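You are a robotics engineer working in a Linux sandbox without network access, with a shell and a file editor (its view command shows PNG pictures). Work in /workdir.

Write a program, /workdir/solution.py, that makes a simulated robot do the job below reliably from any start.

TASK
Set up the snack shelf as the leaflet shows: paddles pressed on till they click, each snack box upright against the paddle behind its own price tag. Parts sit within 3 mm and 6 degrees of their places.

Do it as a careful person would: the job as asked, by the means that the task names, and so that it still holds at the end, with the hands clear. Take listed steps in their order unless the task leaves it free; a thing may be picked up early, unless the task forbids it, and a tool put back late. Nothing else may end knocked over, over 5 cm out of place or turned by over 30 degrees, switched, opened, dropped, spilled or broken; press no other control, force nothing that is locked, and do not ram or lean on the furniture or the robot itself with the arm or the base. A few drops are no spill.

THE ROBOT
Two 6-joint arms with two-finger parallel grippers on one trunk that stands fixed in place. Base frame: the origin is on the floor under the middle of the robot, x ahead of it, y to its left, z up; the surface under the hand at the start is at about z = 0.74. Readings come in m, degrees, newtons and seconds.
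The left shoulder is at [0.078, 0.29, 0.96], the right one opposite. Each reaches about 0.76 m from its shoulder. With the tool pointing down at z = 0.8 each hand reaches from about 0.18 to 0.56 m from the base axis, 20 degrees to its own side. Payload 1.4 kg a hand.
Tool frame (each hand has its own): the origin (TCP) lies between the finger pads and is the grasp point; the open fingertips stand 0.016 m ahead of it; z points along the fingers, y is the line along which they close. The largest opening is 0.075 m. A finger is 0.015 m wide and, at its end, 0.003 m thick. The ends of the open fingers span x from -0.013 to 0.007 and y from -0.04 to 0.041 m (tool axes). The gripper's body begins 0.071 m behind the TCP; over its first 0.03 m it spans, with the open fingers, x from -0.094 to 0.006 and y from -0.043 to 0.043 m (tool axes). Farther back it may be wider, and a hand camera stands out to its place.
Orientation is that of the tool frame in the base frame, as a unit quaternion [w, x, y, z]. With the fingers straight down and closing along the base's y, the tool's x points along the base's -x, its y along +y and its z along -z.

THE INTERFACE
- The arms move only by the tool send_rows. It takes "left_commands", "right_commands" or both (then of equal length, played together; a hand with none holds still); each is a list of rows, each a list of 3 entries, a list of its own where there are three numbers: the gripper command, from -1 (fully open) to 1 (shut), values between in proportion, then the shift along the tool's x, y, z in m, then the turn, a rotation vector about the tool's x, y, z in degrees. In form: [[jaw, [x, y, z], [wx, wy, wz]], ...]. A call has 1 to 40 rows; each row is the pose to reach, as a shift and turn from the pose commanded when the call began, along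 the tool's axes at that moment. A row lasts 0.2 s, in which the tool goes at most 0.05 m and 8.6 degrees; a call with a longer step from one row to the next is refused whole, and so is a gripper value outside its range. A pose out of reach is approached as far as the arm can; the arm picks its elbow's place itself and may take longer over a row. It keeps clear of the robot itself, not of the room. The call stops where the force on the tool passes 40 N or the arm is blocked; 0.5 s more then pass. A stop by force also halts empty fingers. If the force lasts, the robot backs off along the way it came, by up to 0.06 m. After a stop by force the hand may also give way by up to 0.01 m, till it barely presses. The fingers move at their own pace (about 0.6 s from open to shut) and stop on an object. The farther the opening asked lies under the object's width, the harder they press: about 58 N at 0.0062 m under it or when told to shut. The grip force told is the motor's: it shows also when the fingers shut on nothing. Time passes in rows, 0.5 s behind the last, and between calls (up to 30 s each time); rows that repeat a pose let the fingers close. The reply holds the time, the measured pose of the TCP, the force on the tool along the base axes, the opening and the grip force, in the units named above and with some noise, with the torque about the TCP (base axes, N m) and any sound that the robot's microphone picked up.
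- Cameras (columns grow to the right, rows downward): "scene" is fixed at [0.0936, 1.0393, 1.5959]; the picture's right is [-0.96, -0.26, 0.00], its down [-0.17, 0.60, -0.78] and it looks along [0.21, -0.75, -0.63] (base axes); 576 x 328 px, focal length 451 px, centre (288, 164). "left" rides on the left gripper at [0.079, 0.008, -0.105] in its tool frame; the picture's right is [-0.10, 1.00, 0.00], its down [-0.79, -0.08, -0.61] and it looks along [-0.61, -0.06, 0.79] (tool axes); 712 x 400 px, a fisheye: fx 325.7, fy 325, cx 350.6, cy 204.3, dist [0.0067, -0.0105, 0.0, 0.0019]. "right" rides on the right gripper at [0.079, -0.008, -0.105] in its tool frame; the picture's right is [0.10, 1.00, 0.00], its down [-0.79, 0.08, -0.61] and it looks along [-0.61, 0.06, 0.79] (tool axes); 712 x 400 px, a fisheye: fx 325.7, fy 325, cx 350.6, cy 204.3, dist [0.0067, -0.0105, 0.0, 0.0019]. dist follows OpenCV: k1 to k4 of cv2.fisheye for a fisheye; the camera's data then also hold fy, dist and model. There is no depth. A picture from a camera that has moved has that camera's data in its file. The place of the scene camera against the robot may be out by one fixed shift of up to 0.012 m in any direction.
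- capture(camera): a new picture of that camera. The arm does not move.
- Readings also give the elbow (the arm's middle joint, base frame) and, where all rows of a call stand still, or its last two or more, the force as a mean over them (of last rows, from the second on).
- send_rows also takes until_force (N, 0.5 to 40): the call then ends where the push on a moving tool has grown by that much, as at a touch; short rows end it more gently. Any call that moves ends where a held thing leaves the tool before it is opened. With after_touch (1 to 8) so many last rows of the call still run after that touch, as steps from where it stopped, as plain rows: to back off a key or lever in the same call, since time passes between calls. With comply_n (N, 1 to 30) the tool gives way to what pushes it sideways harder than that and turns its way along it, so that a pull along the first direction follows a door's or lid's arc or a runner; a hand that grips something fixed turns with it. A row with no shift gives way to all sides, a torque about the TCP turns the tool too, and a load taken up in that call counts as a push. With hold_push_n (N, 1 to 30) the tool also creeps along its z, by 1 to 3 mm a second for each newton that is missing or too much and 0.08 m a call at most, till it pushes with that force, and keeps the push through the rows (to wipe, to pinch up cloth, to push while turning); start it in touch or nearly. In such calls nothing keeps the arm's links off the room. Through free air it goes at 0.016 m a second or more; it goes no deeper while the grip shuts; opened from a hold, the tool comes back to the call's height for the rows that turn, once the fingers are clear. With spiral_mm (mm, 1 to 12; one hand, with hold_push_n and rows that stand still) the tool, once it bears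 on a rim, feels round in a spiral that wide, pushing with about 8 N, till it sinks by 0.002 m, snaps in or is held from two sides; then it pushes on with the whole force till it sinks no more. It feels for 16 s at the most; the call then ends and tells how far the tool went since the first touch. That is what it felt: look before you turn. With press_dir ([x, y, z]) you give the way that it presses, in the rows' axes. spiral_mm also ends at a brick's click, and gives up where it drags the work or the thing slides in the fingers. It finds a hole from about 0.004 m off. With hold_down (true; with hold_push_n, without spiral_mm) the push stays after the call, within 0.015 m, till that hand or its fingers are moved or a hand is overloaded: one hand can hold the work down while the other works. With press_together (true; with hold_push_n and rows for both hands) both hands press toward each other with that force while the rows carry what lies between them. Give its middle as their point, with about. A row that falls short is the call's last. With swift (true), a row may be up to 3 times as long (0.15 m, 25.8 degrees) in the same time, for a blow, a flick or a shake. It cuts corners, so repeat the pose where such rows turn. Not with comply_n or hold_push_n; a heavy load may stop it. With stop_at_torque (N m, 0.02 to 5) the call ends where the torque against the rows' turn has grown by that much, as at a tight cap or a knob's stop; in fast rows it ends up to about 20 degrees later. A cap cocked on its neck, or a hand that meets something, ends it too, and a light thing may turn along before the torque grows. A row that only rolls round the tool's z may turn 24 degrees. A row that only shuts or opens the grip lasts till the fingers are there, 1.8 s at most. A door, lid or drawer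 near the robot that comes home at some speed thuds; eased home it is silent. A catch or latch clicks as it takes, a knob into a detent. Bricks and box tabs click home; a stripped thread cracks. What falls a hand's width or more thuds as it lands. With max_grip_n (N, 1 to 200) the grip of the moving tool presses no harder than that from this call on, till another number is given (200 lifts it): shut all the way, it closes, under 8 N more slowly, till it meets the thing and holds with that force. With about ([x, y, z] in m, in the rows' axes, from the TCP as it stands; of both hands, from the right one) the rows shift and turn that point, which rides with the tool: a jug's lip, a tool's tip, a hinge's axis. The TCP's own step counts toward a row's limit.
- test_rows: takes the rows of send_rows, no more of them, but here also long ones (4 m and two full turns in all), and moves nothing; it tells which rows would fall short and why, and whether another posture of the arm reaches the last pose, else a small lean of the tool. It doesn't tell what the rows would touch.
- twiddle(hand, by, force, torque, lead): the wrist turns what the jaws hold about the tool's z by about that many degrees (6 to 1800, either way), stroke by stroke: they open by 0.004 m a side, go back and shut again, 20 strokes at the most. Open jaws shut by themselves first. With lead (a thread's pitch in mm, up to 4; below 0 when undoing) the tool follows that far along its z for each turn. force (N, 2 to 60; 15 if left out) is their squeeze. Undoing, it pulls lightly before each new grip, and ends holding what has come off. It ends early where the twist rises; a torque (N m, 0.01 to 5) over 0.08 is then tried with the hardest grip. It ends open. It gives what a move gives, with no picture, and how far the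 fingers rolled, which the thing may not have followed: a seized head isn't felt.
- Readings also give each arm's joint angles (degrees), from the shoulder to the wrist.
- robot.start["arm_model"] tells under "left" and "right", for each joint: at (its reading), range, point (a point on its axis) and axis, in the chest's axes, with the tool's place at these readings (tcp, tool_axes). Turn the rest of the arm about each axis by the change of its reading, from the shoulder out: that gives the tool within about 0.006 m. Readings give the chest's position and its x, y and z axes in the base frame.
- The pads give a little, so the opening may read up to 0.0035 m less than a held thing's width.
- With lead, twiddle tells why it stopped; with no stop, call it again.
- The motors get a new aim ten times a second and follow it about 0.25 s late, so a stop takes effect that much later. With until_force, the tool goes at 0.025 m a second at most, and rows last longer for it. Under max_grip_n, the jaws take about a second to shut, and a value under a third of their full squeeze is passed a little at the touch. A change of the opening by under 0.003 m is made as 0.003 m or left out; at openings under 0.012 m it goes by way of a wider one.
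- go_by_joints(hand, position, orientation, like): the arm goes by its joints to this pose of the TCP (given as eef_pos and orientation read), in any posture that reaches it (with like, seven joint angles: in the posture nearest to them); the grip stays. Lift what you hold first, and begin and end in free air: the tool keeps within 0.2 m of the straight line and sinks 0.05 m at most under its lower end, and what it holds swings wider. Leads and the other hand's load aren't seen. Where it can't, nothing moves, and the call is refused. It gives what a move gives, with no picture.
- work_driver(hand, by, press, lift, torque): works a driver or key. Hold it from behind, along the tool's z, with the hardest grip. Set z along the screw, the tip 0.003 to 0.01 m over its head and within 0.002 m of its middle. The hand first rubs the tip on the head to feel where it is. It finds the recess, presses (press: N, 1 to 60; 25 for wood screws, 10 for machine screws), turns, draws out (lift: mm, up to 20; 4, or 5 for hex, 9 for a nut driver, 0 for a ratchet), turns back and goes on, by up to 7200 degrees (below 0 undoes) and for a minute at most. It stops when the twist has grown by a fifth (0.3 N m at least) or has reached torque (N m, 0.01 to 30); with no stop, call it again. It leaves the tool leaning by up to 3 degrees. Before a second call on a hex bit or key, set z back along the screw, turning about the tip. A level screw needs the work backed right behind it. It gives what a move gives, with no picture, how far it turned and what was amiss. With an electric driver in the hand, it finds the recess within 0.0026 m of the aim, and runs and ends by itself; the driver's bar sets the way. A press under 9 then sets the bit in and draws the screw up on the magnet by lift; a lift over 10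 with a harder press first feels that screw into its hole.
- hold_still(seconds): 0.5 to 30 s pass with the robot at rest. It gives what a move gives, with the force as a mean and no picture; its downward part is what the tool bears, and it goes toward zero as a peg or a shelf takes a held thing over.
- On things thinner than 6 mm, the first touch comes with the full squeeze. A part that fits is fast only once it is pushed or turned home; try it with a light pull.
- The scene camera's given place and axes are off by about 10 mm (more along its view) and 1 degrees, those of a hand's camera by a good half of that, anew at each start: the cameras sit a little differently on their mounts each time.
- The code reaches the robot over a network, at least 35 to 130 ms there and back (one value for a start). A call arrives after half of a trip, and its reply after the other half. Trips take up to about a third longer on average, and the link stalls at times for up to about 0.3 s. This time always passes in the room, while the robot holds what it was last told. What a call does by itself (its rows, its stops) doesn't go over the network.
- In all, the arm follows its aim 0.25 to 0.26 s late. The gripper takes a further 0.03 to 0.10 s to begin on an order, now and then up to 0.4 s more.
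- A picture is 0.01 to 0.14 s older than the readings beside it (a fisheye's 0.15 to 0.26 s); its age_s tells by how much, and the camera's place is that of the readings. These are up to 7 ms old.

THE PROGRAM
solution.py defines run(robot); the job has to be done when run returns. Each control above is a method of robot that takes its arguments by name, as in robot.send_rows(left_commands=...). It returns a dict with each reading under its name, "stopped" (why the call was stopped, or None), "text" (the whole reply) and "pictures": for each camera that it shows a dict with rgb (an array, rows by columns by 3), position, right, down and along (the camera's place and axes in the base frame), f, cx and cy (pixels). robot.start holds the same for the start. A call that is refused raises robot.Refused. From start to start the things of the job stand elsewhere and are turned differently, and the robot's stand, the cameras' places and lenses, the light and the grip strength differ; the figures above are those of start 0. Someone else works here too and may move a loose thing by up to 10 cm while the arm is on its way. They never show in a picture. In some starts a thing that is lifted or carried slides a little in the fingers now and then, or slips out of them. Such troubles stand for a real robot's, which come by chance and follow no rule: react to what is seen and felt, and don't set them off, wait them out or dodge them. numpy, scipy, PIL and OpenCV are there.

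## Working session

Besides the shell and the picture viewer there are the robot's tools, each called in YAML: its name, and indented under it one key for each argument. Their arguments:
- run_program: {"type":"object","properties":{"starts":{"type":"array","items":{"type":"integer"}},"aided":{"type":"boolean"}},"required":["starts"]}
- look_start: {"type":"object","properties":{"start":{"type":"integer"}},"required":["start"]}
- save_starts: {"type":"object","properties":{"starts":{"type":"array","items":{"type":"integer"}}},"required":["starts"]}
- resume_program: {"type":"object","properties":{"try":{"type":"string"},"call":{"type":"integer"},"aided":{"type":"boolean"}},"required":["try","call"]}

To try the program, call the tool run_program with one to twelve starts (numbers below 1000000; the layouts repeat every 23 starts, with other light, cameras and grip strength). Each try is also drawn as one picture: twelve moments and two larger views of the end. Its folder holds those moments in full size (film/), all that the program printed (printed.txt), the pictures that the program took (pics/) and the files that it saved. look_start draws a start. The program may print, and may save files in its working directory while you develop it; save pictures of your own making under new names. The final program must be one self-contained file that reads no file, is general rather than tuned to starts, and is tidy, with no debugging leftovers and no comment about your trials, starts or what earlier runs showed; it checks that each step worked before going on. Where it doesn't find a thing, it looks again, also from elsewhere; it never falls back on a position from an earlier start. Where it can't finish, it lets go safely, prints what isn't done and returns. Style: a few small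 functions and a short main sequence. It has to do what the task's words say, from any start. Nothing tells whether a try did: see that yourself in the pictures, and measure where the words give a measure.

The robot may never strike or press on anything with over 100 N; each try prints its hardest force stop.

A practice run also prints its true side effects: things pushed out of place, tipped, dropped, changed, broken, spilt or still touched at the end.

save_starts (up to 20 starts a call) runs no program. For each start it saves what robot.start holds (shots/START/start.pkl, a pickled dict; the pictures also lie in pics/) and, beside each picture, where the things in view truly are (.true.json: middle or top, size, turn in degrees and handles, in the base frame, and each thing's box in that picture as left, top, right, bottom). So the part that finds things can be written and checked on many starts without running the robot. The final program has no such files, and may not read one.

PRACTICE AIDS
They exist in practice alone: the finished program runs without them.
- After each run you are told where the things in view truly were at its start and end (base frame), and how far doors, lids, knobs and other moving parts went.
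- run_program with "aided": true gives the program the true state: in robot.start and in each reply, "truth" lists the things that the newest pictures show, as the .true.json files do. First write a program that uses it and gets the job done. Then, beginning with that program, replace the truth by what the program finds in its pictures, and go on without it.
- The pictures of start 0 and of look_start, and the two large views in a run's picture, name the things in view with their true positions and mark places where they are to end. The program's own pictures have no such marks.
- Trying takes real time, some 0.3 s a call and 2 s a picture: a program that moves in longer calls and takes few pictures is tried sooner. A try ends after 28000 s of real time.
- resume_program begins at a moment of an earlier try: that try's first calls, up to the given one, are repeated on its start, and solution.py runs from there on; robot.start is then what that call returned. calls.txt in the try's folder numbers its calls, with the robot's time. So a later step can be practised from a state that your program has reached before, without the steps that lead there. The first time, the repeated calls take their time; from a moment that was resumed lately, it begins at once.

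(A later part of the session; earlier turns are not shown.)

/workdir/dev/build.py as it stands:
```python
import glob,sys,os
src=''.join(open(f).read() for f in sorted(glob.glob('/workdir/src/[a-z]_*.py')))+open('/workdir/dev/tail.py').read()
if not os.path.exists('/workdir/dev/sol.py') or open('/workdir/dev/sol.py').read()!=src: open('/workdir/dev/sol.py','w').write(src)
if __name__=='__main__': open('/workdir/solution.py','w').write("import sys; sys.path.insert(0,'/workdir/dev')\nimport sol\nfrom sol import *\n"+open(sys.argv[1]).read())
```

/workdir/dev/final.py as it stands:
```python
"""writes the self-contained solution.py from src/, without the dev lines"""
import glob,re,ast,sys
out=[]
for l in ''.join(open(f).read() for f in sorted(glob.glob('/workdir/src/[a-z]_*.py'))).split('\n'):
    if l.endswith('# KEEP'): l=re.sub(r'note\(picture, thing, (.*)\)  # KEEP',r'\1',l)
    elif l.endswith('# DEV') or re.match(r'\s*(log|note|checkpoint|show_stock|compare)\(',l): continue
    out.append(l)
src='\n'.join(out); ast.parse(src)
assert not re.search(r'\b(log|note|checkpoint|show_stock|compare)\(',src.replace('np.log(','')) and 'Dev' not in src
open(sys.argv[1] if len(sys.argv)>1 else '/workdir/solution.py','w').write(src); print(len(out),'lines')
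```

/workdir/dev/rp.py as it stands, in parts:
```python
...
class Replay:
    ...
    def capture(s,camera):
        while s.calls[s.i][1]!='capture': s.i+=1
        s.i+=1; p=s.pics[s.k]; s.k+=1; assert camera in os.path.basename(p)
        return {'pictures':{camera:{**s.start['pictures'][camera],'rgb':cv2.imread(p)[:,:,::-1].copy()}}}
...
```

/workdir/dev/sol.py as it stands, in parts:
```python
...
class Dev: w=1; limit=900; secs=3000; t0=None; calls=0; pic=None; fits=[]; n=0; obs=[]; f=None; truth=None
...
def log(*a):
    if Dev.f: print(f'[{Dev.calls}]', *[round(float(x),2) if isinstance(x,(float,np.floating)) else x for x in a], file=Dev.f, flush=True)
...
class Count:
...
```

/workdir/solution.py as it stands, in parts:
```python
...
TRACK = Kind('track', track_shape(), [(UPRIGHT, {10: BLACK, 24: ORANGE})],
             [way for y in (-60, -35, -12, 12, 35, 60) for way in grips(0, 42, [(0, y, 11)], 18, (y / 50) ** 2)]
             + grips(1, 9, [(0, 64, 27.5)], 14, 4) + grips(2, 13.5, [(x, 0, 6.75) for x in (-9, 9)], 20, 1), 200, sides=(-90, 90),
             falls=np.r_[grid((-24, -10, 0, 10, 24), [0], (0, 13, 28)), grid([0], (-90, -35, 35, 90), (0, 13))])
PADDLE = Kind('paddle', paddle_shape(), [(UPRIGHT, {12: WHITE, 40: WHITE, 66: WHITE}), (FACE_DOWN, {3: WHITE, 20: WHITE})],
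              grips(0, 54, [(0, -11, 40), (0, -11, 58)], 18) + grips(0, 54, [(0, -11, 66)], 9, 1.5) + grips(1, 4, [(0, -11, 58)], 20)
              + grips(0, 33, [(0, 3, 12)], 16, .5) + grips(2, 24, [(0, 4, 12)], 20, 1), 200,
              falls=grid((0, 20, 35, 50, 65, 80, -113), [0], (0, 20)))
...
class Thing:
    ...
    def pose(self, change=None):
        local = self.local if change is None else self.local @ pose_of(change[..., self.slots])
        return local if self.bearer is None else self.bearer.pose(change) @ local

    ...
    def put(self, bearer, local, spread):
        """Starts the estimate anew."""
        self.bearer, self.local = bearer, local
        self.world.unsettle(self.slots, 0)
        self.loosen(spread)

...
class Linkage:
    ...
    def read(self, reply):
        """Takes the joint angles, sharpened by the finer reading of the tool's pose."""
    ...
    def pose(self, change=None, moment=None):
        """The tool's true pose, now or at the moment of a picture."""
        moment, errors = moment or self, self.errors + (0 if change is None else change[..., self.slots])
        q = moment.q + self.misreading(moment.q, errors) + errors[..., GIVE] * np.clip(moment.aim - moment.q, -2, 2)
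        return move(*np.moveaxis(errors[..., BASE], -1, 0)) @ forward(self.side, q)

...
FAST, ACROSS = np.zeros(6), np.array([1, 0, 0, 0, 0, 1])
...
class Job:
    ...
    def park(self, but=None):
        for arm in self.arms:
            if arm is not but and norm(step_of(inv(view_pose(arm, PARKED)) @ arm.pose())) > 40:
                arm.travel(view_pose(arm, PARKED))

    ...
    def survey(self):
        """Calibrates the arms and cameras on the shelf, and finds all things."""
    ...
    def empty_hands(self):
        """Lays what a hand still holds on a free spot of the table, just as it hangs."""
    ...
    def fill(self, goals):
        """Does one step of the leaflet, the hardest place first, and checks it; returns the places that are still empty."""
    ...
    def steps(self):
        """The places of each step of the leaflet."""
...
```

```bash
cd /workdir; sed -n 1,135p src/h_job.py; sed -n 468,520p src/h_job.py; sed -n 270,300p runs/058_start237/calls.txt; ls runs/058_start237 | head
```

```text
# ---------------------------------------------------------------- handling the parts

STOCK = {SHELF: 1, LEAFLET: 1, **dict.fromkeys(BOXES, 1), TRACK: 3, BLOCK: 1, **dict.fromkeys(TAGS, 1), DIVIDER: 2, RACK: 1, PADDLE: 3}
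# Tool poses from which the left hand looks over its half of the table: x, y, z, heading, lean. The right mirrors them.
PARKED = (230, 450, 235, 0, 0)
VIEWS = [(265, 470, 220, 0, 0), (265, 260, 220, 0, 0), (290, 50, 220, -10, 0), (400, 20, 225, -10, 10), (490, 70, 240, -15, 22),
         (420, 240, 220, -50, 8), (390, 270, 220, 10, 6), (510, 280, 240, 0, 20), (490, 480, 240, 10, 20), (390, 500, 220, 10, 6)]
RUB = [(1.5, -2), (-2.5, -1), (3, 0), (-3, 1), (1, 2)]
SLIP = np.array([1, .03, 1, .05, 1.5, .05])  # how a thing can shift between the finger pads
SWUNG = turn(1, np.arange(-75, 76, 15))  # how it can swing round between them
TOTTER = np.array([1, 1, .8, .8, 1, 1])  # how a tall part can sit amiss on the shelf
# How a part can rest on the front rail instead of in its seat: a divider with its nose, a tag with either corner.
ON_RAIL = {DIVIDER: [move(0, 74) @ turn(0, -6) @ move(0, -84)],
           **dict.fromkeys(TAGS, [move(-21 * side) @ turn(1, -14 * side) @ move(25 * side) for side in (-1, 1)])}


def view_pose(arm, view):
    """The tool's pose for a view; a hand with a part in it stays farther from the trunk."""
    x, y, z, heading, lean = view
    return tool_at((max(x, 280) if arm.held else x, y * arm.side, z), heading * arm.side, lean)


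def onto_tongue(way):
    """A paddle's way onto its tongue: it is drawn over the tongue's top till its socket drops on."""
    return move(z=46), move(0, -2.5 * way, 22.5), [[
        (move(0, -2.5 * way, 16.5), (0, 0, 0)), (move(0, 3 * way, 16.5), (0, .6 * way, -1.6)), (move(z=2), (0, 0, -1))]]


def along_wall():
    """A divider's way into its guides: nose down, into the back guide first, and down along the back wall."""
    def at(y, height, push=(0, 0, 0), dip=3):
        return move(0, 84 + y, height) @ turn(0, dip) @ move(0, -84), push

    return at(-13, 80)[0], at(-3, 46)[0], [[at(-1, 37), at(0, 34, (0, .2, -1.2))], [at(1.5, 28, (0, .8, 0)), at(1.5, 22, (0, .8, -1.2))],
                                           [at(1.5, 10, (0, .7, -1)), at(1, 0, (0, .3, -1.5), 0)]]


def corner_first(side, face):
    """A tag's way into its slot: tipped so that one corner enters, over to the slot's wall and to its end, and down."""
    def at(x, y, height, push=(0, 0, 0), tilt=5, lean=6):
        return (move(x * side, y * face, height) @ turn(1, tilt * side) @ turn(0, -lean * face) @ move(-25 * side, -2 * face),
                np.multiply(push, (side, face, 1)))

    return at(21, -1, 40)[0], at(21, 0, 18)[0], [[
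        at(21, 0, 11), at(21, 1, 10, (0, .2, -.6)), at(21, 3, 8, (0, 1.1, -.7)), at(26, 2.5, 7.5, (1.7, .4, -.7)),
        at(26, 2.5, 3, (1.2, .3, -1), 3, 2), at(25.6, 2.3, 0, (.3, .1, -1.4), 1, 0)]]


def against_paddle():
    """A box's way: leaning forward, down in front of its paddle, back till its foot presses against it, and onto the track."""
    def at(y, height, push=(0, 0, 0), lean=4.5):
        return move(0, 18 + y, height) @ turn(0, lean) @ move(0, -18), push

    return at(-22, 72)[0], at(-9, 13)[0], [[at(-3, 9), at(1.5, 7, (0, .7, 0)), at(1.5, 3, (0, .7, -1)), at(1.5, 0, (0, .6, -1.8), 3.5)]]


class Job:
    def __init__(self, robot):
        self.world = World()
        self.arms = [Arm(robot, self.world, name) for name in SIDE]
        self.stock = {kind: [Thing(self.world, kind) for _ in range(count)] for kind, count in STOCK.items()}
        self.shelf, self.random = self.stock[SHELF][0], np.random.default_rng(0)
        self.failures, self.shunned, self.trims, self.baffled = [], [], {}, 0

    # -------------------------------------------- looking

    def park(self, but=None):
        for arm in self.arms:
            if arm is not but and norm(step_of(inv(view_pose(arm, PARKED)) @ arm.pose())) > 40:
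                arm.travel(view_pose(arm, PARKED))

    def look_from(self, arm, views):
        self.park(arm)
        pictures, arm.opening = [], arm.opening if arm.held else 75
        for view in views:
            tool = arm.poses_at(arm.joints_along(view_pose(arm, view)))
            if Obstacles(solids_round(arm, arm.held)).clearance(tool[None], arm.balls())[0] > (20 if arm.held else 5):
                arm.travel(tool)
                pictures.append(arm.look())
        return pictures

    def survey(self):
        """Calibrates the arms and cameras on the shelf, and finds all things."""
        world, sets = self.world, []
        for arm in self.arms:
            arm.resume()
        for arm in self.arms:
            sets.append(self.look_from(arm, VIEWS))
            calibrate_camera(world, sets[-1])
        for _ in range(3):
            pictures = sets[0] + sets[1]
            for picture in pictures:
                picture.forget()
            if any(find(world, [self.shelf], some, 6) for some in sets):
                break
            sets = [self.look_from(arm, self.other_views()) for arm in self.arms]
        else:
            return
        left = Chart(pictures).best_pictures(self.shelf)
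        for least in .85, .75, .6:
            left = [picture for picture in left if picture.arm.drift(30) or not world.measure(picture, self.shelf, least, 4).good]
        if not self.take_stock(pictures):
            self.look_again()

    def other_views(self):
        return VIEWS + self.random.uniform(-1, 1, (len(VIEWS), 5)) * [25, 50, 10, 20, 6] + [10, 0, -10, 0, 6]

    def take_stock(self, pictures, rounds=((3, WARM), (3, WAN), (9, WARM)), kinds=STOCK, fallen=False):
        """Looks for what is missing; tells whether all is found."""
        for effort, warmth in rounds:
            for picture in pictures:
                picture.warmth = warmth
            for kind in kinds:
                missing = [thing for thing in self.stock[kind] if not thing.known]
                if missing:
                    find(self.world, missing, pictures, effort, fallen)
        show_stock(self, pictures)
        return all(thing.known for things in self.stock.values() for thing in things if thing.kind not in HOLDERS)

    def look_again(self, near=None):
        """Looks from other places, first round the point near, and drops and finds anew what has moved."""
        log('LOOK AGAIN', near)
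        for arm in self.arms:
            if arm.held:
                arm.lift(max(100 - arm.held.pose()[2, 3], 5), 8)
        for reach in [330] * (near is not None) + [np.inf]:
            views, pictures = self.other_views(), []
            for arm in self.arms:
                some = [view for view in views if near is None or norm([view[0] + 60 - near[0], view[1] * arm.side - near[1]]) < reach]
                pictures += self.look_from(arm, some) if some else []
            chart = Chart(pictures)
            for thing in self.world.things:
                if thing.bearer is None:

    def steps(self):
        """The places of each step of the leaflet."""
        tipped = [corner_first(side, face) for side in (-1, 1) for face in (-1, 1)]
        return [[Place(TRACK, self.shelf, move(x, 5, 12.5), [straight_down(8, 4, -15)], FAST, (6, 8, 4.5)) for x in LANES],
                [Place(PADDLE, track, move(0, 61.3, 13.5), [onto_tongue(-1), onto_tongue(1)]) for track in self.stock[TRACK]],
                [Place(DIVIDER, self.shelf, move(x, 5, 12.5), [along_wall()], FAST, (5, 13, 8)) for x in GUIDES],
                [Place(kind, self.shelf, move(x, -87, 18), tipped) for kind, x in zip(TAGS, LANES)],
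                [Place(kind, self.shelf, move(x, 35.3, 26), [against_paddle()], ACROSS, (1.7, 8, 4.5)) for kind, x in zip(BOXES, LANES)]]
270 695.0 s send_rows
271 695.1 s capture
272 700.0 s send_rows
273 700.1 s capture
274 703.2 s send_rows
275 703.3 s capture
276 705.3 s send_rows
277 705.4 s capture
278 708.5 s send_rows
279 708.6 s capture
280 711.6 s send_rows
281 711.7 s capture
282 713.7 s send_rows
283 713.8 s capture
284 716.0 s send_rows
285 716.1 s capture
286 718.0 s send_rows
287 718.1 s capture
288 728.0 s send_rows
289 729.8 s send_rows
290 729.9 s capture
291 732.3 s send_rows
292 732.4 s capture
293 735.5 s send_rows
294 735.6 s capture
295 737.6 s send_rows
296 737.7 s capture
297 739.7 s send_rows
298 739.8 s capture
299 742.5 s send_rows
300 742.6 s capture
calls.txt
film
film.png
pics
printed.txt
solution.py
```

```bash
cd /workdir; sed -n 135,175p src/h_job.py; sed -n 520,560p src/h_job.py; grep -n "class Place" -A42 src/*.py | head -80; grep -n "class Thing" -A60 src/*.py | head -90; grep -n "^def find" -A60 src/*.py | head -90
```

```text
                if thing.bearer is None:
                    thing.loosen(ON_TABLE)
                    thing.known = confirm(self.world, thing, chart, 2, 1) > (.72 if thing is self.shelf else .45)
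            self.take_stock(pictures, [(3, WARM)], [SHELF])
            self.recover(chart, .62)
            if self.take_stock(pictures):
                return
        self.shelf.known = self.shelf.known or confirm(self.world, self.shelf, chart, 2) > .55
        self.take_stock(pictures, [(2, WARM), (2, WAN)], fallen=True)
        self.recover(chart, .4)

    def search(self, thing):
        """Looks for a thing that is not where it was thought to be, and for any that slips from the hand meanwhile."""
        log('MISSING', thing.kind.name)
        near, thing.known = thing.pose()[:2, 3], False
        if thing.bearer in self.arms:
            thing.put(*thing.beneath, ON_TABLE + .5)
        try:
            self.look_again(near)
        except Missing as missing:
            self.search(*missing.args)

    def recover(self, chart, enough):
        """Takes back the parts that were missed on the shelf, if they are there after all."""
        for thing in itertools.chain(*self.stock.values()):
            if not thing.known and thing.bearer in self.world.things:
                thing.loosen(ON_TABLE * 2)
                thing.known = confirm(self.world, thing, chart, 2, 1) > enough

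    def spot(self, picture, thing):
        """Measures a thing that may have shifted a little; tells whether the picture agrees with it."""
        world, held, borne = self.world, thing.bearer in self.arms, thing.bearer in self.world.things
        free = SLIP if held else TOTTER if borne and thing.kind in (DIVIDER, *BOXES) else ON_TABLE
        thing.loosen(free * (.05 if borne else .3))
        fit = world.fit(picture, thing)
        for enough, wider in (.85, 4), (.65, 10):
            if fit.share() < enough and not thing.latched:
                state = world.state()
                picture.arm.drift(30 * (not held))
                thing.loosen(free * wider + (.1 if held else .5 * borne))
                wide = world.fit(picture, thing, 3)
src/g_plan.py:15:class Place:
src/g_plan.py-16-    """Where a part may be put: a spot on a bearer and the ways into it.
src/g_plan.py-17-
src/g_plan.py-18-    Free are the components of its pose that nothing there sets; leeway is how far off it may seem when it is in.
src/g_plan.py-19-    """
src/g_plan.py-20-
src/g_plan.py-21-    def __init__(self, kind, bearer, local, ways, free=FAST, leeway=(5, 5, 4.5), turn=UPRIGHT):
src/g_plan.py-22-        self.kind, self.bearer, self.local, self.ways, self.free, self.leeway, self.turn = kind, bearer, local, ways, free, leeway, turn
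src/g_plan.py-23-
src/g_plan.py-24-    def frame(self):
src/g_plan.py-25-        return self.local if self.bearer is None else self.bearer.pose() @ self.local
src/g_plan.py-26-
src/g_plan.py-27-    def pose(self, shift=UPRIGHT):
src/g_plan.py-28-        return self.frame() @ shift @ self.turn
src/g_plan.py-29-
src/g_plan.py-30-    def turned(self):
src/g_plan.py-31-        """The same place for each way round that the part may be."""
src/g_plan.py-32-        return [Place(self.kind, self.bearer, self.local, self.ways, self.free, self.leeway, self.turn @ way) for way in self.kind.turns]
src/g_plan.py-33-
src/g_plan.py-34-    def offset(self, part):
src/g_plan.py-35-        return step_of(inv(self.frame()) @ part.pose() @ inv(self.turn))
src/g_plan.py-36-
src/g_plan.py-37-    def miss(self, part, shift=UPRIGHT):
src/g_plan.py-38-        """How far the part's lower corners are from where this shift has them: across, along and above."""
src/g_plan.py-39-        corners = carry(shift @ self.turn, part.shape.corners.reshape(-1, 3))
src/g_plan.py-40-        low = corners[corners[:, 2] < corners[:, 2].min() + 10]
src/g_plan.py-41-        off = carry(inv(self.frame()) @ part.pose() @ inv(shift @ self.turn), low) - low
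src/g_plan.py-42-        return np.r_[abs(off[:, :2]).max(0), off[:, 2].max()]
src/g_plan.py-43-
src/g_plan.py-44-    def holds(self, part):
src/g_plan.py-45-        """Whether the part sits here as it should."""
src/g_plan.py-46-        middle = move(*part.shape.points.mean(0))
src/g_plan.py-47-        off = step_of(inv(self.pose() @ middle) @ part.pose() @ part.kind.turns @ middle)
src/g_plan.py-48-        near = (norm(off[:, :3] / ([2.1, 2.5, 3.3] if self.free.any() else 3.3), axis=1) < 1) & (norm(off[:, 3:], axis=1) < 5)
src/g_plan.py-49-        return part.known and part.bearer is self.bearer and (part.latched if part.kind is PADDLE else near.any())
src/g_plan.py-50-
src/g_plan.py-51-
src/g_plan.py-52-class Planner:
src/g_plan.py-53-    """Weighs all grips of both arms on a part, and the stops on the way at which it could be gripped anew."""
src/g_plan.py-54-
src/g_plan.py-55-    def __init__(self, arms, part, failures, shunned):
src/g_plan.py-56-        kind, self.arms, self.part, self.holder = part.kind, arms, part, part.bearer if part.bearer in arms else None
src/g_plan.py-57-        self.grips, self.widths, self.openings, self.costs = kind.grips, kind.widths, kind.openings, kind.costs
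src/d_world.py:88:class Thing:
src/d_world.py-89-    """A shape at a pose that is kept relative to its bearer: the table (None), another thing or an arm."""
src/d_world.py-90-
src/d_world.py-91-    def __init__(self, world, kind, bearer=None):
src/d_world.py-92-        self.world, self.kind, self.shape, self.local, self.bearer = world, kind, kind.shape, np.eye(4), bearer
src/d_world.py-93-        self.known, self.latched, self.passing, self.planned, self.beneath = False, False, False, None, None
src/d_world.py-94-        world.enrol(self, np.zeros(6))
src/d_world.py-95-
src/d_world.py-96-    def located(self):
src/d_world.py-97-        return self.known and (not isinstance(self.bearer, Thing) or self.bearer.located())
src/d_world.py-98-
src/d_world.py-99-    def in_the_room(self):
src/d_world.py-100-        """Whether it has a pose to keep clear of; a thing that is missed may well be where it was last seen."""
src/d_world.py-101-        return self.known or self.local[:3, 3].any() and not isinstance(self.bearer, Linkage)
src/d_world.py-102-
src/d_world.py-103-    def pose(self, change=None):
src/d_world.py-104-        local = self.local if change is None else self.local @ pose_of(change[..., self.slots])
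src/d_world.py-105-        return local if self.bearer is None else self.bearer.pose(change) @ local
src/d_world.py-106-
src/d_world.py-107-    def chain(self):
src/d_world.py-108-        return self.slots if self.bearer is None else np.r_[self.slots, self.bearer.chain()]
src/d_world.py-109-
src/d_world.py-110-    def shift(self, step):
src/d_world.py-111-        self.local = self.local @ pose_of(step)
src/d_world.py-112-
src/d_world.py-113-    def slip(self):
src/d_world.py-114-        """How far it sits in the hand from the grip that was planned."""
src/d_world.py-115-        return norm(step_of(self.local @ self.planned))
src/d_world.py-116-
src/d_world.py-117-    def put(self, bearer, local, spread):
src/d_world.py-118-        """Starts the estimate anew."""
src/d_world.py-119-        self.bearer, self.local = bearer, local
src/d_world.py-120-        self.world.unsettle(self.slots, 0)
src/d_world.py-121-        self.loosen(spread)
src/d_world.py-122-
src/d_world.py-123-    def loosen(self, spread):
src/d_world.py-124-        """Adds doubt along the bearer's axes: about the TCP when in a hand, else about the thing's own origin."""
src/d_world.py-125-        axes = inv(self.local) @ (np.eye(4) if isinstance(self.bearer, Linkage) else move(*self.local[:3, 3]))
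src/d_world.py-126-        slopes = step_of(axes @ pose_of(np.eye(6) * .01) @ inv(axes)).T * 100 * spread
src/d_world.py-127-        self.world.doubt[np.ix_(self.slots, self.slots)] += slopes @ slopes.T
src/d_world.py-128-
src/d_world.py-129-
src/d_world.py-130-class Linkage:
src/d_world.py-131-    """An arm's readings and what is known of their errors."""
src/d_world.py-132-
src/d_world.py-133-    def __init__(self, world, name, start):
src/d_world.py-134-        self.world, self.name, self.side, self.errors = world, name, SIDE[name], USUAL.copy()
src/d_world.py-135-        world.enrol(self, SPREAD)
src/d_world.py-136-        self.read(start)
src/d_world.py-137-        self.aim, self.table_colour = self.q, None
src/d_world.py-138-        shot = start['pictures'][name]
src/d_world.py-139-        camera = move(*np.array(shot['position']) * 1000 - [0, 0, TABLE])
src/d_world.py-140-        camera[:3, :3] = Rotation.from_matrix(np.c_[shot['right'], shot['down'], shot['along']]).as_matrix()
src/d_world.py-141-        self.bracket = inv(forward(self.side, self.q)) @ camera
src/d_world.py-142-
src/d_world.py-143-    def read(self, reply):
src/d_world.py-144-        """Takes the joint angles, sharpened by the finer reading of the tool's pose."""
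src/d_world.py-145-        tool = move(*np.array(reply[self.name + '_eef_pos']) * 1000 - [0, 0, TABLE])
src/d_world.py-146-        tool[:3, :3] = Rotation.from_quat(np.roll(reply[self.name + '_orientation'], -1)).as_matrix()
src/d_world.py-147-        q, trust = np.delete(reply[self.name + '_joint angles'], 2), np.repeat([.3, .6], 3)
src/d_world.py-148-        back = inv(forward(self.side, q))
src/e_find.py:119:def find(world, things, pictures, effort, fallen=False):
src/e_find.py-120-    """Looks for things of one kind in the pictures and enters those that it finds in the world."""
src/e_find.py-121-    kind, state, trials = things[0].kind, world.state(), []
src/e_find.py-122-    chart = Chart(pictures, [thing for thing in world.things if thing.kind is kind or not (fallen or belong(kind, thing.kind))])
src/e_find.py-123-    guesses = [(thing.local, .5) for thing in things if thing.bearer is None and thing.local[0, 3]]
src/e_find.py-124-    for rest, levels in kind.falls if fallen else kind.rests:
src/e_find.py-125-        guesses += chart.candidates(kind, rest, levels, effort * (1 + len(things)))
src/e_find.py-126-    for pose, merit in guesses:
src/e_find.py-127-        support = try_pose(world, things[0], pose, chart, 1, fallen)
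src/e_find.py-128-        trials.append((support + .4 * merit, support, pose))
src/e_find.py-129-        log('   ',kind.name,things[0].pose()[:3,3],round(yaw_of(things[0].pose())),round(merit,2),round(support,2))
src/e_find.py-130-        world.restore(state)
src/e_find.py-131-    missing = list(things)
src/e_find.py-132-    for merit, support, pose in sorted(trials, key=lambda trial: -trial[0]):
src/e_find.py-133-        if missing and support > .55 and merit > .75:
src/e_find.py-134-            state = world.state()
src/e_find.py-135-            enough = .72 if kind is SHELF or fallen else .62
src/e_find.py-136-            if try_pose(world, missing[0], pose, chart, 3, fallen) > enough and not overlaps(world, missing[0]):
src/e_find.py-137-                missing[0].note=(round(merit,2),round(support,2))  # DEV
src/e_find.py-138-                missing.pop(0)
src/e_find.py-139-            else:
src/e_find.py-140-                world.restore(state)
src/e_find.py-141-    return not missing
```

```bash
cd /workdir; cat > dev/x11.py <<'EOF'
def run(robot):
    job=Job(Count(robot)); Dev.limit=230; Dev.secs=800
    try:
        S=job.steps()
        for t,g in zip(job.stock[TRACK],S[0]): t.put(job.shelf,g.local,FAST); t.known=True
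        for p,i in zip(job.stock[PADDLE],(0,2)): p.put(job.stock[TRACK][i],S[1][i].local,FAST); p.known=p.latched=True
        job.survey(); log('text SURVEYED',[ (p.known,p.pose()[:3,3]) for p in job.stock[PADDLE]])
        left=job.fill(S[1]); job.empty_hands(); job.park(); print('left',len(left))
    except Cut: print('CUT')
EOF
cd dev && ./py build.py x11.py; cd ..; cat solution.py | head -5; python3 -c "
import sys; sys.path.insert(0,'dev'); import sol; print('ok')"
```

```text
import sys; sys.path.insert(0,'/workdir/dev')
import sol
from sol import *
def run(robot):
    job=Job(Count(robot)); Dev.limit=230; Dev.secs=800
ok
```

resume_program:
  try: "058_start237"
  call: 287

```text
start 237: the program crashed; ended at 718 s after 0 calls; force stops 0; side effects: none; picture: runs/060_start237/film.png
truly, at the start (base frame, m): spare snack shelf middle [0.461, 0.107, 0.775], turned -96.0 degrees; lane divider middle [0.508, -0.087, 0.775], turned -77.0 degrees; lane divider middle [0.518, -0.13, 0.775], turned -77.0 degrees; pusher track middle [0.347, 0.353, 0.755], turned 112.0 degrees; yellow price tag middle [0.509, -0.221, 0.761], turned -84.0 degrees; yellow oat bites box middle [0.357, 0.539, 0.787], turned -82.0 degrees; pusher track middle [0.581, 0.358, 0.755], turned 82.0 degrees; red price tag middle [0.438, -0.228, 0.761], turned -84.0 degrees; red raisins box middle [0.527, 0.568, 0.787], turned -5.0 degrees; pusher track middle [0.565, 0.481, 0.755], turned 101.0 degrees; green price tag middle [0.474, -0.224, 0.761], turned -84.0 degrees; green apple chips box middle [0.341, -0.278, 0.787], turned -123.0 degrees; pusher paddle middle [0.676, -0.269, 0.753], turned 137.0 degrees; pusher paddle middle [0.589, -0.224, 0.777],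 turned -73.0 degrees; pusher paddle middle [0.543, -0.36, 0.753], turned 143.0 degrees; tag block middle [0.474, -0.224, 0.747], turned -84.0 degrees
truly, at the end (base frame, m): spare snack shelf middle [0.461, 0.107, 0.775], turned -96.0 degrees; lane divider middle [0.508, -0.087, 0.775], turned -77.0 degrees; lane divider middle [0.518, -0.13, 0.775], turned -77.0 degrees; pusher track middle [0.457, 0.018, 0.767], turned -95.0 degrees; yellow price tag middle [0.509, -0.221, 0.761], turned -84.0 degrees; yellow oat bites box middle [0.357, 0.539, 0.787], turned -82.0 degrees; pusher track middle [0.475, 0.196, 0.767], turned -96.0 degrees; red price tag middle [0.438, -0.228, 0.761], turned -84.0 degrees; red raisins box middle [0.527, 0.568, 0.787], turned -5.0 degrees; pusher track middle [0.466, 0.107, 0.767], turned -95.0 degrees; green price tag middle [0.474, -0.224, 0.761], turned -84.0 degrees; green apple chips box middle [0.341, -0.278, 0.787], turned -123.0 degrees; pusher paddle middle [0.758, -0.246, 0.753], turned 139.0 degrees; pusher paddle middle [0.535, 0.19, 0.804], turned -95.0 degrees; pusher paddle middle [0.518, 0.012, 0.804], turned -95.0 degrees; tag block middle [0.474, -0.224, 0.747], turned -84.0 degrees
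Traceback (most recent call last):
  File "solution.py", line 5, in run
    job=Job(Count(robot)); Dev.limit=230; Dev.secs=800
  File "/workdir/dev/sol.py", line 1296, in __init__
    self.arms = [Arm(robot, self.world, name) for name in SIDE]
                 ~~~^^^^^^^^^^^^^^^^^^^^^^^^^
  File "/workdir/dev/sol.py", line 914, in __init__
    super().__init__(world, name, robot.start)
    ~~~~~~~~~~~~~~~~^^^^^^^^^^^^^^^^^^^^^^^^^^
  File "/workdir/dev/sol.py", line 635, in __init__
    shot = start['pictures'][name]
           ~~~~~~~~~~~~~~~~~^^^^^^
KeyError: 'left'
```

```bash
cd /workdir; python3 - <<'EOF'
s=open('dev/x11.py').read()
s=s.replace("    job=Job(Count(robot));","    c=Count(robot); a=robot.capture(camera='left'); b=robot.capture(camera='right'); c.start={**robot.start,**b,'pictures':{**a['pictures'],**b['pictures']}}\n    job=Job(c);")
open('dev/x11.py','w').write(s)
EOF
grep -n "start\b" src/*.py | grep -v "^src/[a-z_]*.py:[0-9]*: *#" | grep "start\[" ; cd dev && ./py build.py x11.py; cd ..; cat solution.py
```

```text
src/d_world.py:138:        shot = start['pictures'][name]
src/f_arm.py:176:            top = max(start[2, 3], tool[2, 3]) + extra
src/f_arm.py:181:            rise, sink = [*up[1:], up[-1]] * int(top > start[2, 3]), [down[-1], *down[:0:-1]] * int(top > tool[2, 3])
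import sys; sys.path.insert(0,'/workdir/dev')
import sol
from sol import *
def run(robot):
    c=Count(robot); a=robot.capture(camera='left'); b=robot.capture(camera='right'); c.start={**robot.start,**b,'pictures':{**a['pictures'],**b['pictures']}}
    job=Job(c); Dev.limit=230; Dev.secs=800
    try:
        S=job.steps()
        for t,g in zip(job.stock[TRACK],S[0]): t.put(job.shelf,g.local,FAST); t.known=True
        for p,i in zip(job.stock[PADDLE],(0,2)): p.put(job.stock[TRACK][i],S[1][i].local,FAST); p.known=p.latched=True
        job.survey(); log('text SURVEYED',[ (p.known,p.pose()[:3,3]) for p in job.stock[PADDLE]])
        left=job.fill(S[1]); job.empty_hands(); job.park(); print('left',len(left))
    except Cut: print('CUT')
```

resume_program:
  try: "058_start237"
  call: 287

```text
start 237: the program crashed; ended at 775 s after 46 calls; force stops 0; side effects: none; picture: runs/061_start237/film.png
truly, at the start (base frame, m): spare snack shelf middle [0.461, 0.107, 0.775], turned -96.0 degrees; lane divider middle [0.508, -0.087, 0.775], turned -77.0 degrees; lane divider middle [0.518, -0.13, 0.775], turned -77.0 degrees; pusher track middle [0.347, 0.353, 0.755], turned 112.0 degrees; yellow price tag middle [0.509, -0.221, 0.761], turned -84.0 degrees; yellow oat bites box middle [0.357, 0.539, 0.787], turned -82.0 degrees; pusher track middle [0.581, 0.358, 0.755], turned 82.0 degrees; red price tag middle [0.438, -0.228, 0.761], turned -84.0 degrees; red raisins box middle [0.527, 0.568, 0.787], turned -5.0 degrees; pusher track middle [0.565, 0.481, 0.755], turned 101.0 degrees; green price tag middle [0.474, -0.224, 0.761], turned -84.0 degrees; green apple chips box middle [0.341, -0.278, 0.787], turned -123.0 degrees; pusher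 paddle middle [0.676, -0.269, 0.753], turned 137.0 degrees; pusher paddle middle [0.589, -0.224, 0.777], turned -73.0 degrees; pusher paddle middle [0.543, -0.36, 0.753], turned 143.0 degrees; tag block middle [0.474, -0.224, 0.747], turned -84.0 degrees
truly, at the end (base frame, m): spare snack shelf middle [0.461, 0.107, 0.775], turned -96.0 degrees; lane divider middle [0.508, -0.087, 0.775], turned -77.0 degrees; lane divider middle [0.518, -0.13, 0.775], turned -77.0 degrees; pusher track middle [0.457, 0.018, 0.767], turned -95.0 degrees; yellow price tag middle [0.509, -0.221, 0.761], turned -84.0 degrees; yellow oat bites box middle [0.357, 0.539, 0.787], turned -82.0 degrees; pusher track middle [0.475, 0.196, 0.767], turned -96.0 degrees; red price tag middle [0.438, -0.228, 0.761], turned -84.0 degrees; red raisins box middle [0.527, 0.568, 0.787], turned -5.0 degrees; pusher track middle [0.466, 0.107, 0.767], turned -95.0 degrees; green price tag middle [0.474, -0.224, 0.761], turned -84.0 degrees; green apple chips box middle [0.341, -0.278, 0.787], turned -123.0 degrees; pusher paddle middle [0.758, -0.246, 0.753], turned 139.0 degrees; pusher paddle middle [0.535, 0.19, 0.804], turned -95.0 degrees; pusher paddle middle [0.518, 0.012, 0.804], turned -95.0 degrees; tag block middle [0.474, -0.224, 0.747], turned -84.0 degrees
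Traceback (most recent call last):
  File "solution.py", line 11, in run
    job.survey(); log('text SURVEYED',[ (p.known,p.pose()[:3,3]) for p in job.stock[PADDLE]])
    ~~~~~~~~~~^^
  File "/workdir/dev/sol.py", line 1338, in survey
    if not self.take_stock(pictures):
           ~~~~~~~~~~~~~~~^^^^^^^^^^
  File "/workdir/dev/sol.py", line 1353, in take_stock
    show_stock(self, pictures)
    ~~~~~~~~~~^^^^^^^^^^^^^^^^
  File "/workdir/dev/sol.py", line 1752, in show_stock
    for t in ts: log('STOCK',k.name,*((t.pose()[:3,3],round(yaw_of(t.pose())),np.array(t.note)*100) if t in job.world.things else ['MISSING']))
                                                                                       ^^^^^^
AttributeError: 'Thing' object has no attribute 'note'
```

```bash
cd /workdir; sed -i 's/        S=job.steps()/        S=job.steps(); Thing.note=(0,0)/' dev/x11.py; cd dev && ./py build.py x11.py; cd ..; grep -v "fit " runs/061_start237/log.txt | tail -15
```

```text
[44]     rack [439.6 206.4   0. ] 84 0.19 0.51
[44]     rack [512.3 -88.1  -0. ] 11 0.21 0.46
[44]     rack [ 720. -556.    0.] 80 0.21 0.19
[44]     rack [408. 188.   0.] 170 0.19 0.33
[44]     rack [417.2   7.2   0. ] 84 0.18 0.66
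[44]     rack [ 608. -548.    0.] 90 0.17 0.28
[44]     rack [ 508. -200.    0.] 10 0.2 0.39
[44]     rack [537.4 -26.6  -0. ] 12 0.2 0.5
[44]     rack [ 513.9 -111.7   -0. ] 102 0.19 0.77
[44]     rack [ 808. -568.    0.] 40 0.19 0.08
[44] STOCK shelf [462.5 104.7   0. ] -96 [121.  88.]
[44] STOCK leaflet [755.4 137.3   0. ] -90 [106.  85.]
[44] STOCK yellow box [358.9 538.5  -0. ] 97 [118.  84.]
[44] STOCK red box [530.2 567.4  -0. ] 175 [121.  82.]
[44] STOCK green box [ 341.6 -280.7   -0. ] 57 [123.  82.]
```

resume_program:
  try: "058_start237"
  call: 287

```text
start 237: the program ran to its end; ended at 1059 s after 164 calls; force stops 0; side effects: none; picture: runs/062_start237/film.png
truly, at the start (base frame, m): spare snack shelf middle [0.461, 0.107, 0.775], turned -96.0 degrees; lane divider middle [0.508, -0.087, 0.775], turned -77.0 degrees; lane divider middle [0.518, -0.13, 0.775], turned -77.0 degrees; pusher track middle [0.347, 0.353, 0.755], turned 112.0 degrees; yellow price tag middle [0.509, -0.221, 0.761], turned -84.0 degrees; yellow oat bites box middle [0.357, 0.539, 0.787], turned -82.0 degrees; pusher track middle [0.581, 0.358, 0.755], turned 82.0 degrees; red price tag middle [0.438, -0.228, 0.761], turned -84.0 degrees; red raisins box middle [0.527, 0.568, 0.787], turned -5.0 degrees; pusher track middle [0.565, 0.481, 0.755], turned 101.0 degrees; green price tag middle [0.474, -0.224, 0.761], turned -84.0 degrees; green apple chips box middle [0.341, -0.278, 0.787], turned -123.0 degrees; pusher paddle middle [0.676, -0.269, 0.753], turned 137.0 degrees; pusher paddle middle [0.589, -0.224, 0.777], turned -73.0 degrees; pusher paddle middle [0.543, -0.36, 0.753], turned 143.0 degrees; tag block middle [0.474,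 -0.224, 0.747], turned -84.0 degrees
truly, at the end (base frame, m): spare snack shelf middle [0.461, 0.107, 0.775], turned -96.0 degrees; lane divider middle [0.508, -0.087, 0.775], turned -77.0 degrees; lane divider middle [0.518, -0.13, 0.775], turned -77.0 degrees; pusher track middle [0.457, 0.018, 0.767], turned -95.0 degrees; yellow price tag middle [0.509, -0.221, 0.761], turned -84.0 degrees; yellow oat bites box middle [0.357, 0.539, 0.787], turned -82.0 degrees; pusher track middle [0.475, 0.196, 0.767], turned -96.0 degrees; red price tag middle [0.438, -0.228, 0.761], turned -84.0 degrees; red raisins box middle [0.527, 0.568, 0.787], turned -5.0 degrees; pusher track middle [0.467, 0.107, 0.767], turned -95.0 degrees; green price tag middle [0.474, -0.224, 0.761], turned -84.0 degrees; green apple chips box middle [0.341, -0.278, 0.787], turned -123.0 degrees; pusher paddle middle [0.527, 0.102, 0.804], turned -95.0 degrees; pusher paddle middle [0.535, 0.19, 0.804], turned -95.0 degrees; pusher paddle middle [0.518, 0.012, 0.804], turned -95.0 degrees; tag block middle [0.474, -0.224, 0.747], turned -84.0 degrees
left 0
```

```bash
cd /workdir; grep -E "NO PLAN|HAUL|PLAN|STEP DONE|SURVEYED|text|MISSING|LOOK AGAIN" runs/062_start237/log.txt | cut -c1-220 | tail -30; cd dev; ./py final.py; cd ..; awk 'length>140' solution.py; python3 -c "
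import ast;ast.parse(open('solution.py').read())"; diff solution.py keep/solution_054.py | wc -l; cp solution.py keep/solution_063.py; cp -r src keep/src_063; grep -n "sys.path\|open(" solution.py
```

```text
[44] text SURVEYED [(True, array([538.5, 190.4,  25.4])), (True, array([520.6,  11.3,  26. ])), (True, array([ 735. , -275.6,   13. ]))]
[44] NO PLAN paddle
[50] HAUL [-1.9 -1.1 -1.2  0.4 -0.2  0.3] 38.4
[54] LOOK AGAIN None
[96] PLAN paddle 22.2 right 24 to [ 592.5 -418.8   13. ]
[104] PLAN paddle 20.2 right False to [ 552.5 -338.8   13. ]
[114] PLAN paddle 11.5 right 33 to [280.   0.   0.]
[122] PLAN paddle 9.2 right False to [280.   0.   0.]
[132] PLAN paddle 0.3 left 54 to [530.3 100.8  25.7]
[141] PLAN paddle 0.2 left False to [530.  101.   25.6]
[153]       text heard: snap
[161] STEP DONE 0 86.09
1701 lines
40
```

run_program:
  starts: [243,244,245,246,247,248]

```text
start 243: the program ran to its end; ended at 1137 s after 491 calls; force stops 0; side effects: none; picture: runs/063_start243/film.png
truly, at the start (base frame, m): spare snack shelf middle [0.494, -0.062, 0.775], turned -84.0 degrees; lane divider middle [0.457, -0.256, 0.775], turned -93.0 degrees; lane divider middle [0.455, -0.3, 0.775], turned -93.0 degrees; pusher track middle [0.521, 0.173, 0.755], turned 86.0 degrees; yellow price tag middle [0.491, -0.365, 0.761], turned -90.0 degrees; yellow oat bites box middle [0.341, 0.393, 0.787], turned -54.0 degrees; pusher track middle [0.332, 0.021, 0.755], turned 170.0 degrees; red price tag middle [0.419, -0.365, 0.761], turned -90.0 degrees; red raisins box middle [0.396, 0.273, 0.787], turned -97.0 degrees; pusher track middle [0.653, 0.278, 0.755], turned -175.0 degrees; green price tag middle [0.455, -0.365, 0.761], turned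 -90.0 degrees; green apple chips box middle [0.479, -0.493, 0.787], turned -78.0 degrees; pusher paddle middle [0.6, -0.322, 0.777], turned -88.0 degrees; pusher paddle middle [0.596, -0.392, 0.777], turned -92.0 degrees; pusher paddle middle [0.564, -0.473, 0.777], turned -53.0 degrees; tag block middle [0.455, -0.365, 0.747], turned -90.0 degrees
truly, at the end (base frame, m): spare snack shelf middle [0.504, -0.033, 0.775], turned -85.0 degrees; lane divider middle [0.505, 0.012, 0.783], turned -85.0 degrees; lane divider middle [0.514, -0.077, 0.783], turned -84.0 degrees; pusher track middle [0.51, -0.033, 0.767], turned -85.0 degrees; yellow price tag middle [0.409, 0.048, 0.775], turned -84.0 degrees; yellow oat bites box middle [0.531, 0.061, 0.813], turned -85.0 degrees; pusher track middle [0.518, -0.122, 0.767], turned -85.0 degrees; red price tag middle [0.417, -0.042, 0.775], turned -85.0 degrees; red raisins box middle [0.539, -0.029, 0.813], turned -85.0 degrees; pusher track middle [0.501, 0.057, 0.767], turned -85.0 degrees; green price tag middle [0.425, -0.131, 0.775], turned -85.0 degrees; green apple chips box middle [0.548, -0.12, 0.813], turned -85.0 degrees; tag block middle [0.453, -0.364, 0.747], turned -90.0 degrees; divider rack middle [0.456, -0.279, 0.75], turned -4.0 degrees
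The shelf is set up.

start 244: the program ran to its end; ended at 1090 s after 443 calls; force stops 0; side effects: none; picture: runs/063_start244/film.png
truly, at the start (base frame, m): spare snack shelf middle [0.493, 0.094, 0.775], turned -89.0 degrees; lane divider middle [0.444, -0.089, 0.775], turned -96.0 degrees; lane divider middle [0.439, -0.133, 0.775], turned -96.0 degrees; pusher track middle [0.424, 0.316, 0.755], turned 118.0 degrees; yellow price tag middle [0.481, -0.227, 0.761], turned -90.0 degrees; yellow oat bites box middle [0.378, 0.56, 0.787], turned -56.0 degrees; pusher track middle [0.619, 0.362, 0.755], turned -29.0 degrees; red price tag middle [0.409, -0.227, 0.761], turned -90.0 degrees; red raisins box middle [0.476, 0.593, 0.787], turned -23.0 degrees; pusher track middle [0.377, 0.445, 0.755], turned -80.0 degrees; green price tag middle [0.445, -0.227, 0.761], turned -90.0 degrees; green apple chips box middle [0.353, -0.32, 0.787], turned -119.0 degrees; pusher paddle middle [0.62, -0.172, 0.777], turned -91.0 degrees; pusher paddle middle [0.566, -0.227, 0.777], turned -72.0 degrees; pusher paddle middle [0.653, -0.287, 0.777], turned -105.0 degrees; tag block middle [0.445, -0.227, 0.747], turned -90.0 degrees
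truly, at the end (base frame, m): spare snack shelf middle [0.493, 0.094, 0.775], turned -89.0 degrees; lane divider middle [0.498, 0.139, 0.783], turned -88.0 degrees; lane divider middle [0.5, 0.05, 0.783], turned -88.0 degrees; pusher track middle [0.499, 0.095, 0.767], turned -88.0 degrees; yellow price tag middle [0.404, 0.181, 0.775], turned -89.0 degrees; yellow oat bites box middle [0.527, 0.184, 0.813], turned -89.0 degrees; pusher track middle [0.497, 0.185, 0.767], turned -88.0 degrees; red price tag middle [0.406, 0.091, 0.775], turned -89.0 degrees; red raisins box middle [0.529, 0.096, 0.813], turned -89.0 degrees; pusher track middle [0.501, 0.004, 0.767], turned -89.0 degrees; green price tag middle [0.408, 0.001, 0.775], turned -88.0 degrees; green apple chips box middle [0.531, 0.004, 0.813], turned -90.0 degrees; tag block middle [0.444, -0.229, 0.747], turned -90.0 degrees
The shelf is set up.

start 245: the program ran to its end; ended at 1075 s after 462 calls; force stops 0; side effects: none; picture: runs/063_start245/film.png
truly, at the start (base frame, m): spare snack shelf middle [0.524, 0.043, 0.775], turned -86.0 degrees; lane divider middle [0.483, -0.15, 0.775], turned -81.0 degrees; lane divider middle [0.49, -0.194, 0.775], turned -81.0 degrees; pusher track middle [0.545, 0.244, 0.755], turned -75.0 degrees; yellow price tag middle [0.491, -0.265, 0.761], turned -90.0 degrees; yellow oat bites box middle [0.405, 0.491, 0.787], turned -113.0 degrees; pusher track middle [0.327, 0.144, 0.755], turned 12.0 degrees; red price tag middle [0.419, -0.265, 0.761], turned -90.0 degrees; red raisins box middle [0.615, 0.432, 0.787], turned -71.0 degrees; pusher track middle [0.304, 0.361, 0.755], turned -79.0 degrees; green price tag middle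 [0.455, -0.265, 0.761], turned -90.0 degrees; green apple chips box middle [0.37, -0.356, 0.787], turned -42.0 degrees; pusher paddle middle [0.784, -0.196, 0.777], turned -61.0 degrees; pusher paddle middle [0.66, -0.251, 0.753], turned 99.0 degrees; pusher paddle middle [0.628, -0.338, 0.777], turned -62.0 degrees; tag block middle [0.455, -0.265, 0.747], turned -90.0 degrees
truly, at the end (base frame, m): spare snack shelf middle [0.524, 0.043, 0.775], turned -86.0 degrees; lane divider middle [0.527, 0.089, 0.783], turned -86.0 degrees; lane divider middle [0.533, -0.001, 0.783], turned -86.0 degrees; pusher track middle [0.53, 0.043, 0.767], turned -87.0 degrees; yellow price tag middle [0.431, 0.127, 0.775], turned -86.0 degrees; yellow oat bites box middle [0.554, 0.136, 0.813], turned -86.0 degrees; pusher track middle [0.536, -0.046, 0.767], turned -86.0 degrees; red price tag middle [0.437, 0.037, 0.775], turned -86.0 degrees; red raisins box middle [0.56, 0.046, 0.813], turned -86.0 degrees; pusher track middle [0.524, 0.133, 0.767], turned -87.0 degrees; green price tag middle [0.443, -0.053, 0.775], turned -86.0 degrees; green apple chips box middle [0.565, -0.043, 0.813], turned -86.0 degrees; tag block middle [0.453, -0.265, 0.747], turned -90.0 degrees; divider rack middle [0.487, -0.173, 0.75], turned 8.0 degrees
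The shelf is set up.

start 246: the program ran to its end; ended at 1047 s after 434 calls; force stops 0; side effects: none; picture: runs/063_start246/film.png
truly, at the start (base frame, m): spare snack shelf middle [0.55, 0.013, 0.775], turned -74.0 degrees; lane divider middle [0.408, -0.19, 0.775], turned -98.0 degrees; lane divider middle [0.402, -0.234, 0.775], turned -98.0 degrees; pusher track middle [0.305, 0.148, 0.755], turned -15.0 degrees; yellow price tag middle [0.485, -0.327, 0.761], turned -93.0 degrees; yellow oat bites box middle [0.353, 0.336, 0.787], turned -96.0 degrees; pusher track middle [0.471, 0.246, 0.755], turned -76.0 degrees; red price tag middle [0.413, -0.323, 0.761], turned -93.0 degrees; red raisins box middle [0.608, 0.384, 0.787], turned -91.0 degrees; pusher track middle [0.476, 0.352, 0.755], turned -94.0 degrees; green price tag middle [0.449, -0.325, 0.761], turned -93.0 degrees; green apple chips box middle [0.447, -0.465, 0.787], turned 56.0 degrees; pusher paddle middle [0.623, -0.348, 0.777], turned -124.0 degrees; pusher paddle middle [0.553, -0.273, 0.777], turned -111.0 degrees; pusher paddle middle [0.574, -0.434, 0.777], turned -118.0 degrees; tag block middle [0.449, -0.325, 0.747], turned -93.0 degrees
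truly, at the end (base frame, m): spare snack shelf middle [0.55, 0.013, 0.775], turned -74.0 degrees; lane divider middle [0.568, -0.028, 0.783], turned -74.0 degrees; lane divider middle [0.543, 0.058, 0.783], turned -74.0 degrees; pusher track middle [0.556, 0.015, 0.767], turned -74.0 degrees; yellow price tag middle [0.442, 0.075, 0.775], turned -74.0 degrees; yellow oat bites box middle [0.559, 0.111, 0.813], turned -74.0 degrees; pusher track middle [0.531, 0.101, 0.767], turned -74.0 degrees; red price tag middle [0.466, -0.012, 0.775], turned -74.0 degrees; red raisins box middle [0.584, 0.023, 0.813], turned -74.0 degrees; pusher track middle [0.581, -0.072, 0.767], turned -74.0 degrees; green price tag middle [0.491, -0.098, 0.775], turned -74.0 degrees; green apple chips box middle [0.608, -0.062, 0.813], turned 106.0 degrees; tag block middle [0.457, -0.326, 0.747], turned -94.0 degrees; divider rack middle [0.406, -0.209, 0.75], turned -9.0 degrees
The shelf is set up.

start 247: the program ran to its end; ended at 1270 s after 539 calls; force stops 0; side effects: none; picture: runs/063_start247/film.png
truly, at the start (base frame, m): spare snack shelf middle [0.539, -0.048, 0.775], turned -92.0 degrees; lane divider middle [0.451, -0.231, 0.775], turned -82.0 degrees; lane divider middle [0.457, -0.274, 0.775], turned -82.0 degrees; pusher track middle [0.519, 0.142, 0.755], turned 85.0 degrees; yellow price tag middle [0.452, -0.36, 0.761], turned -87.0 degrees; yellow oat bites box middle [0.527, 0.292, 0.787], turned -118.0 degrees; pusher track middle [0.487, 0.216, 0.755], turned -90.0 degrees; red price tag middle [0.38, -0.363, 0.761], turned -87.0 degrees; red raisins box middle [0.643, 0.389, 0.787], turned 94.0 degrees; pusher track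 middle [0.273, 0.178, 0.755], turned 29.0 degrees; green price tag middle [0.416, -0.361, 0.761], turned -87.0 degrees; green apple chips box middle [0.311, -0.43, 0.787], turned 60.0 degrees; pusher paddle middle [0.64, -0.438, 0.753], turned -130.0 degrees; pusher paddle middle [0.617, -0.347, 0.777], turned -93.0 degrees; pusher paddle middle [0.454, -0.493, 0.777], turned -89.0 degrees; tag block middle [0.416, -0.361, 0.747], turned -87.0 degrees
truly, at the end (base frame, m): spare snack shelf middle [0.539, -0.048, 0.775], turned -92.0 degrees; lane divider middle [0.543, -0.094, 0.783], turned -92.0 degrees; lane divider middle [0.547, -0.004, 0.783], turned -92.0 degrees; pusher track middle [0.542, -0.139, 0.767], turned -92.0 degrees; yellow price tag middle [0.455, 0.044, 0.775], turned -92.0 degrees; yellow oat bites box middle [0.578, 0.041, 0.813], turned -92.0 degrees; pusher track middle [0.549, 0.041, 0.767], turned -93.0 degrees; red price tag middle [0.452, -0.046, 0.775], turned -92.0 degrees; red raisins box middle [0.575, -0.05, 0.813], turned 87.0 degrees; pusher track middle [0.545, -0.049, 0.767], turned -93.0 degrees; green price tag middle [0.449, -0.136, 0.775], turned -92.0 degrees; green apple chips box middle [0.571, -0.14, 0.813], turned 88.0 degrees; tag block middle [0.421, -0.362, 0.747], turned -88.0 degrees; divider rack middle [0.454, -0.253, 0.75], turned 8.0 degrees
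The shelf is set up.

start 248: the program ran to its end; ended at 1466 s after 595 calls; force stops 0; side effects: none; picture: runs/063_start248/film.png
truly, at the start (base frame, m): spare snack shelf middle [0.524, 0.143, 0.775], turned -71.0 degrees; lane divider middle [0.593, -0.058, 0.775], turned -99.0 degrees; lane divider middle [0.587, -0.102, 0.775], turned -99.0 degrees; pusher track middle [0.288, 0.158, 0.755], turned -171.0 degrees; yellow price tag middle [0.378, -0.141, 0.761], turned -89.0 degrees; yellow oat bites box middle [0.313, 0.492, 0.787], turned -4.0 degrees; pusher track middle [0.419, 0.378, 0.755], turned -121.0 degrees; red price tag middle [0.306, -0.142, 0.761], turned -89.0 degrees; red raisins box middle [0.467, 0.519, 0.787], turned -109.0 degrees; pusher track middle [0.559, 0.51, 0.755], turned -11.0 degrees; green price tag middle [0.342, -0.141, 0.761], turned -89.0 degrees; green apple chips box middle [0.385, -0.338, 0.787], turned 147.0 degrees; pusher paddle middle [0.633, -0.207, 0.753], turned 88.0 degrees; pusher paddle middle [0.517, -0.196, 0.777], turned -107.0 degrees; pusher paddle middle [0.549, -0.333, 0.753], turned -94.0 degrees; tag block middle [0.342, -0.141, 0.747], turned -89.0 degrees
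truly, at the end (base frame, m): spare snack shelf middle [0.524, 0.143, 0.775], turned -71.0 degrees; lane divider middle [0.515, 0.187, 0.783], turned -71.0 degrees; lane divider middle [0.543, 0.102, 0.783], turned -71.0 degrees; pusher track middle [0.529, 0.145, 0.767], turned -71.0 degrees; yellow price tag middle [0.412, 0.201, 0.775], turned -72.0 degrees; yellow oat bites box middle [0.529, 0.238, 0.813], turned -71.0 degrees; pusher track middle [0.5, 0.231, 0.767], turned -71.0 degrees; red price tag middle [0.441, 0.116, 0.775], turned -72.0 degrees; red raisins box middle [0.557, 0.155, 0.813], turned -71.0 degrees; pusher track middle [0.558, 0.06, 0.767], turned -71.0 degrees; green price tag middle [0.47, 0.029, 0.775], turned -71.0 degrees; green apple chips box middle [0.586, 0.071, 0.813], turned 109.0 degrees; pusher paddle middle [0.558, 0.25, 0.804], turned -71.0 degrees; tag block middle [0.342, -0.142, 0.747], turned -89.0 degrees
truly, parts that move: deposit bin drawer slides from 0 (shut) to 260 (open) mm: 0 at the start, 0 to 0 on the way, 0 at the end
The shelf is set up.
```

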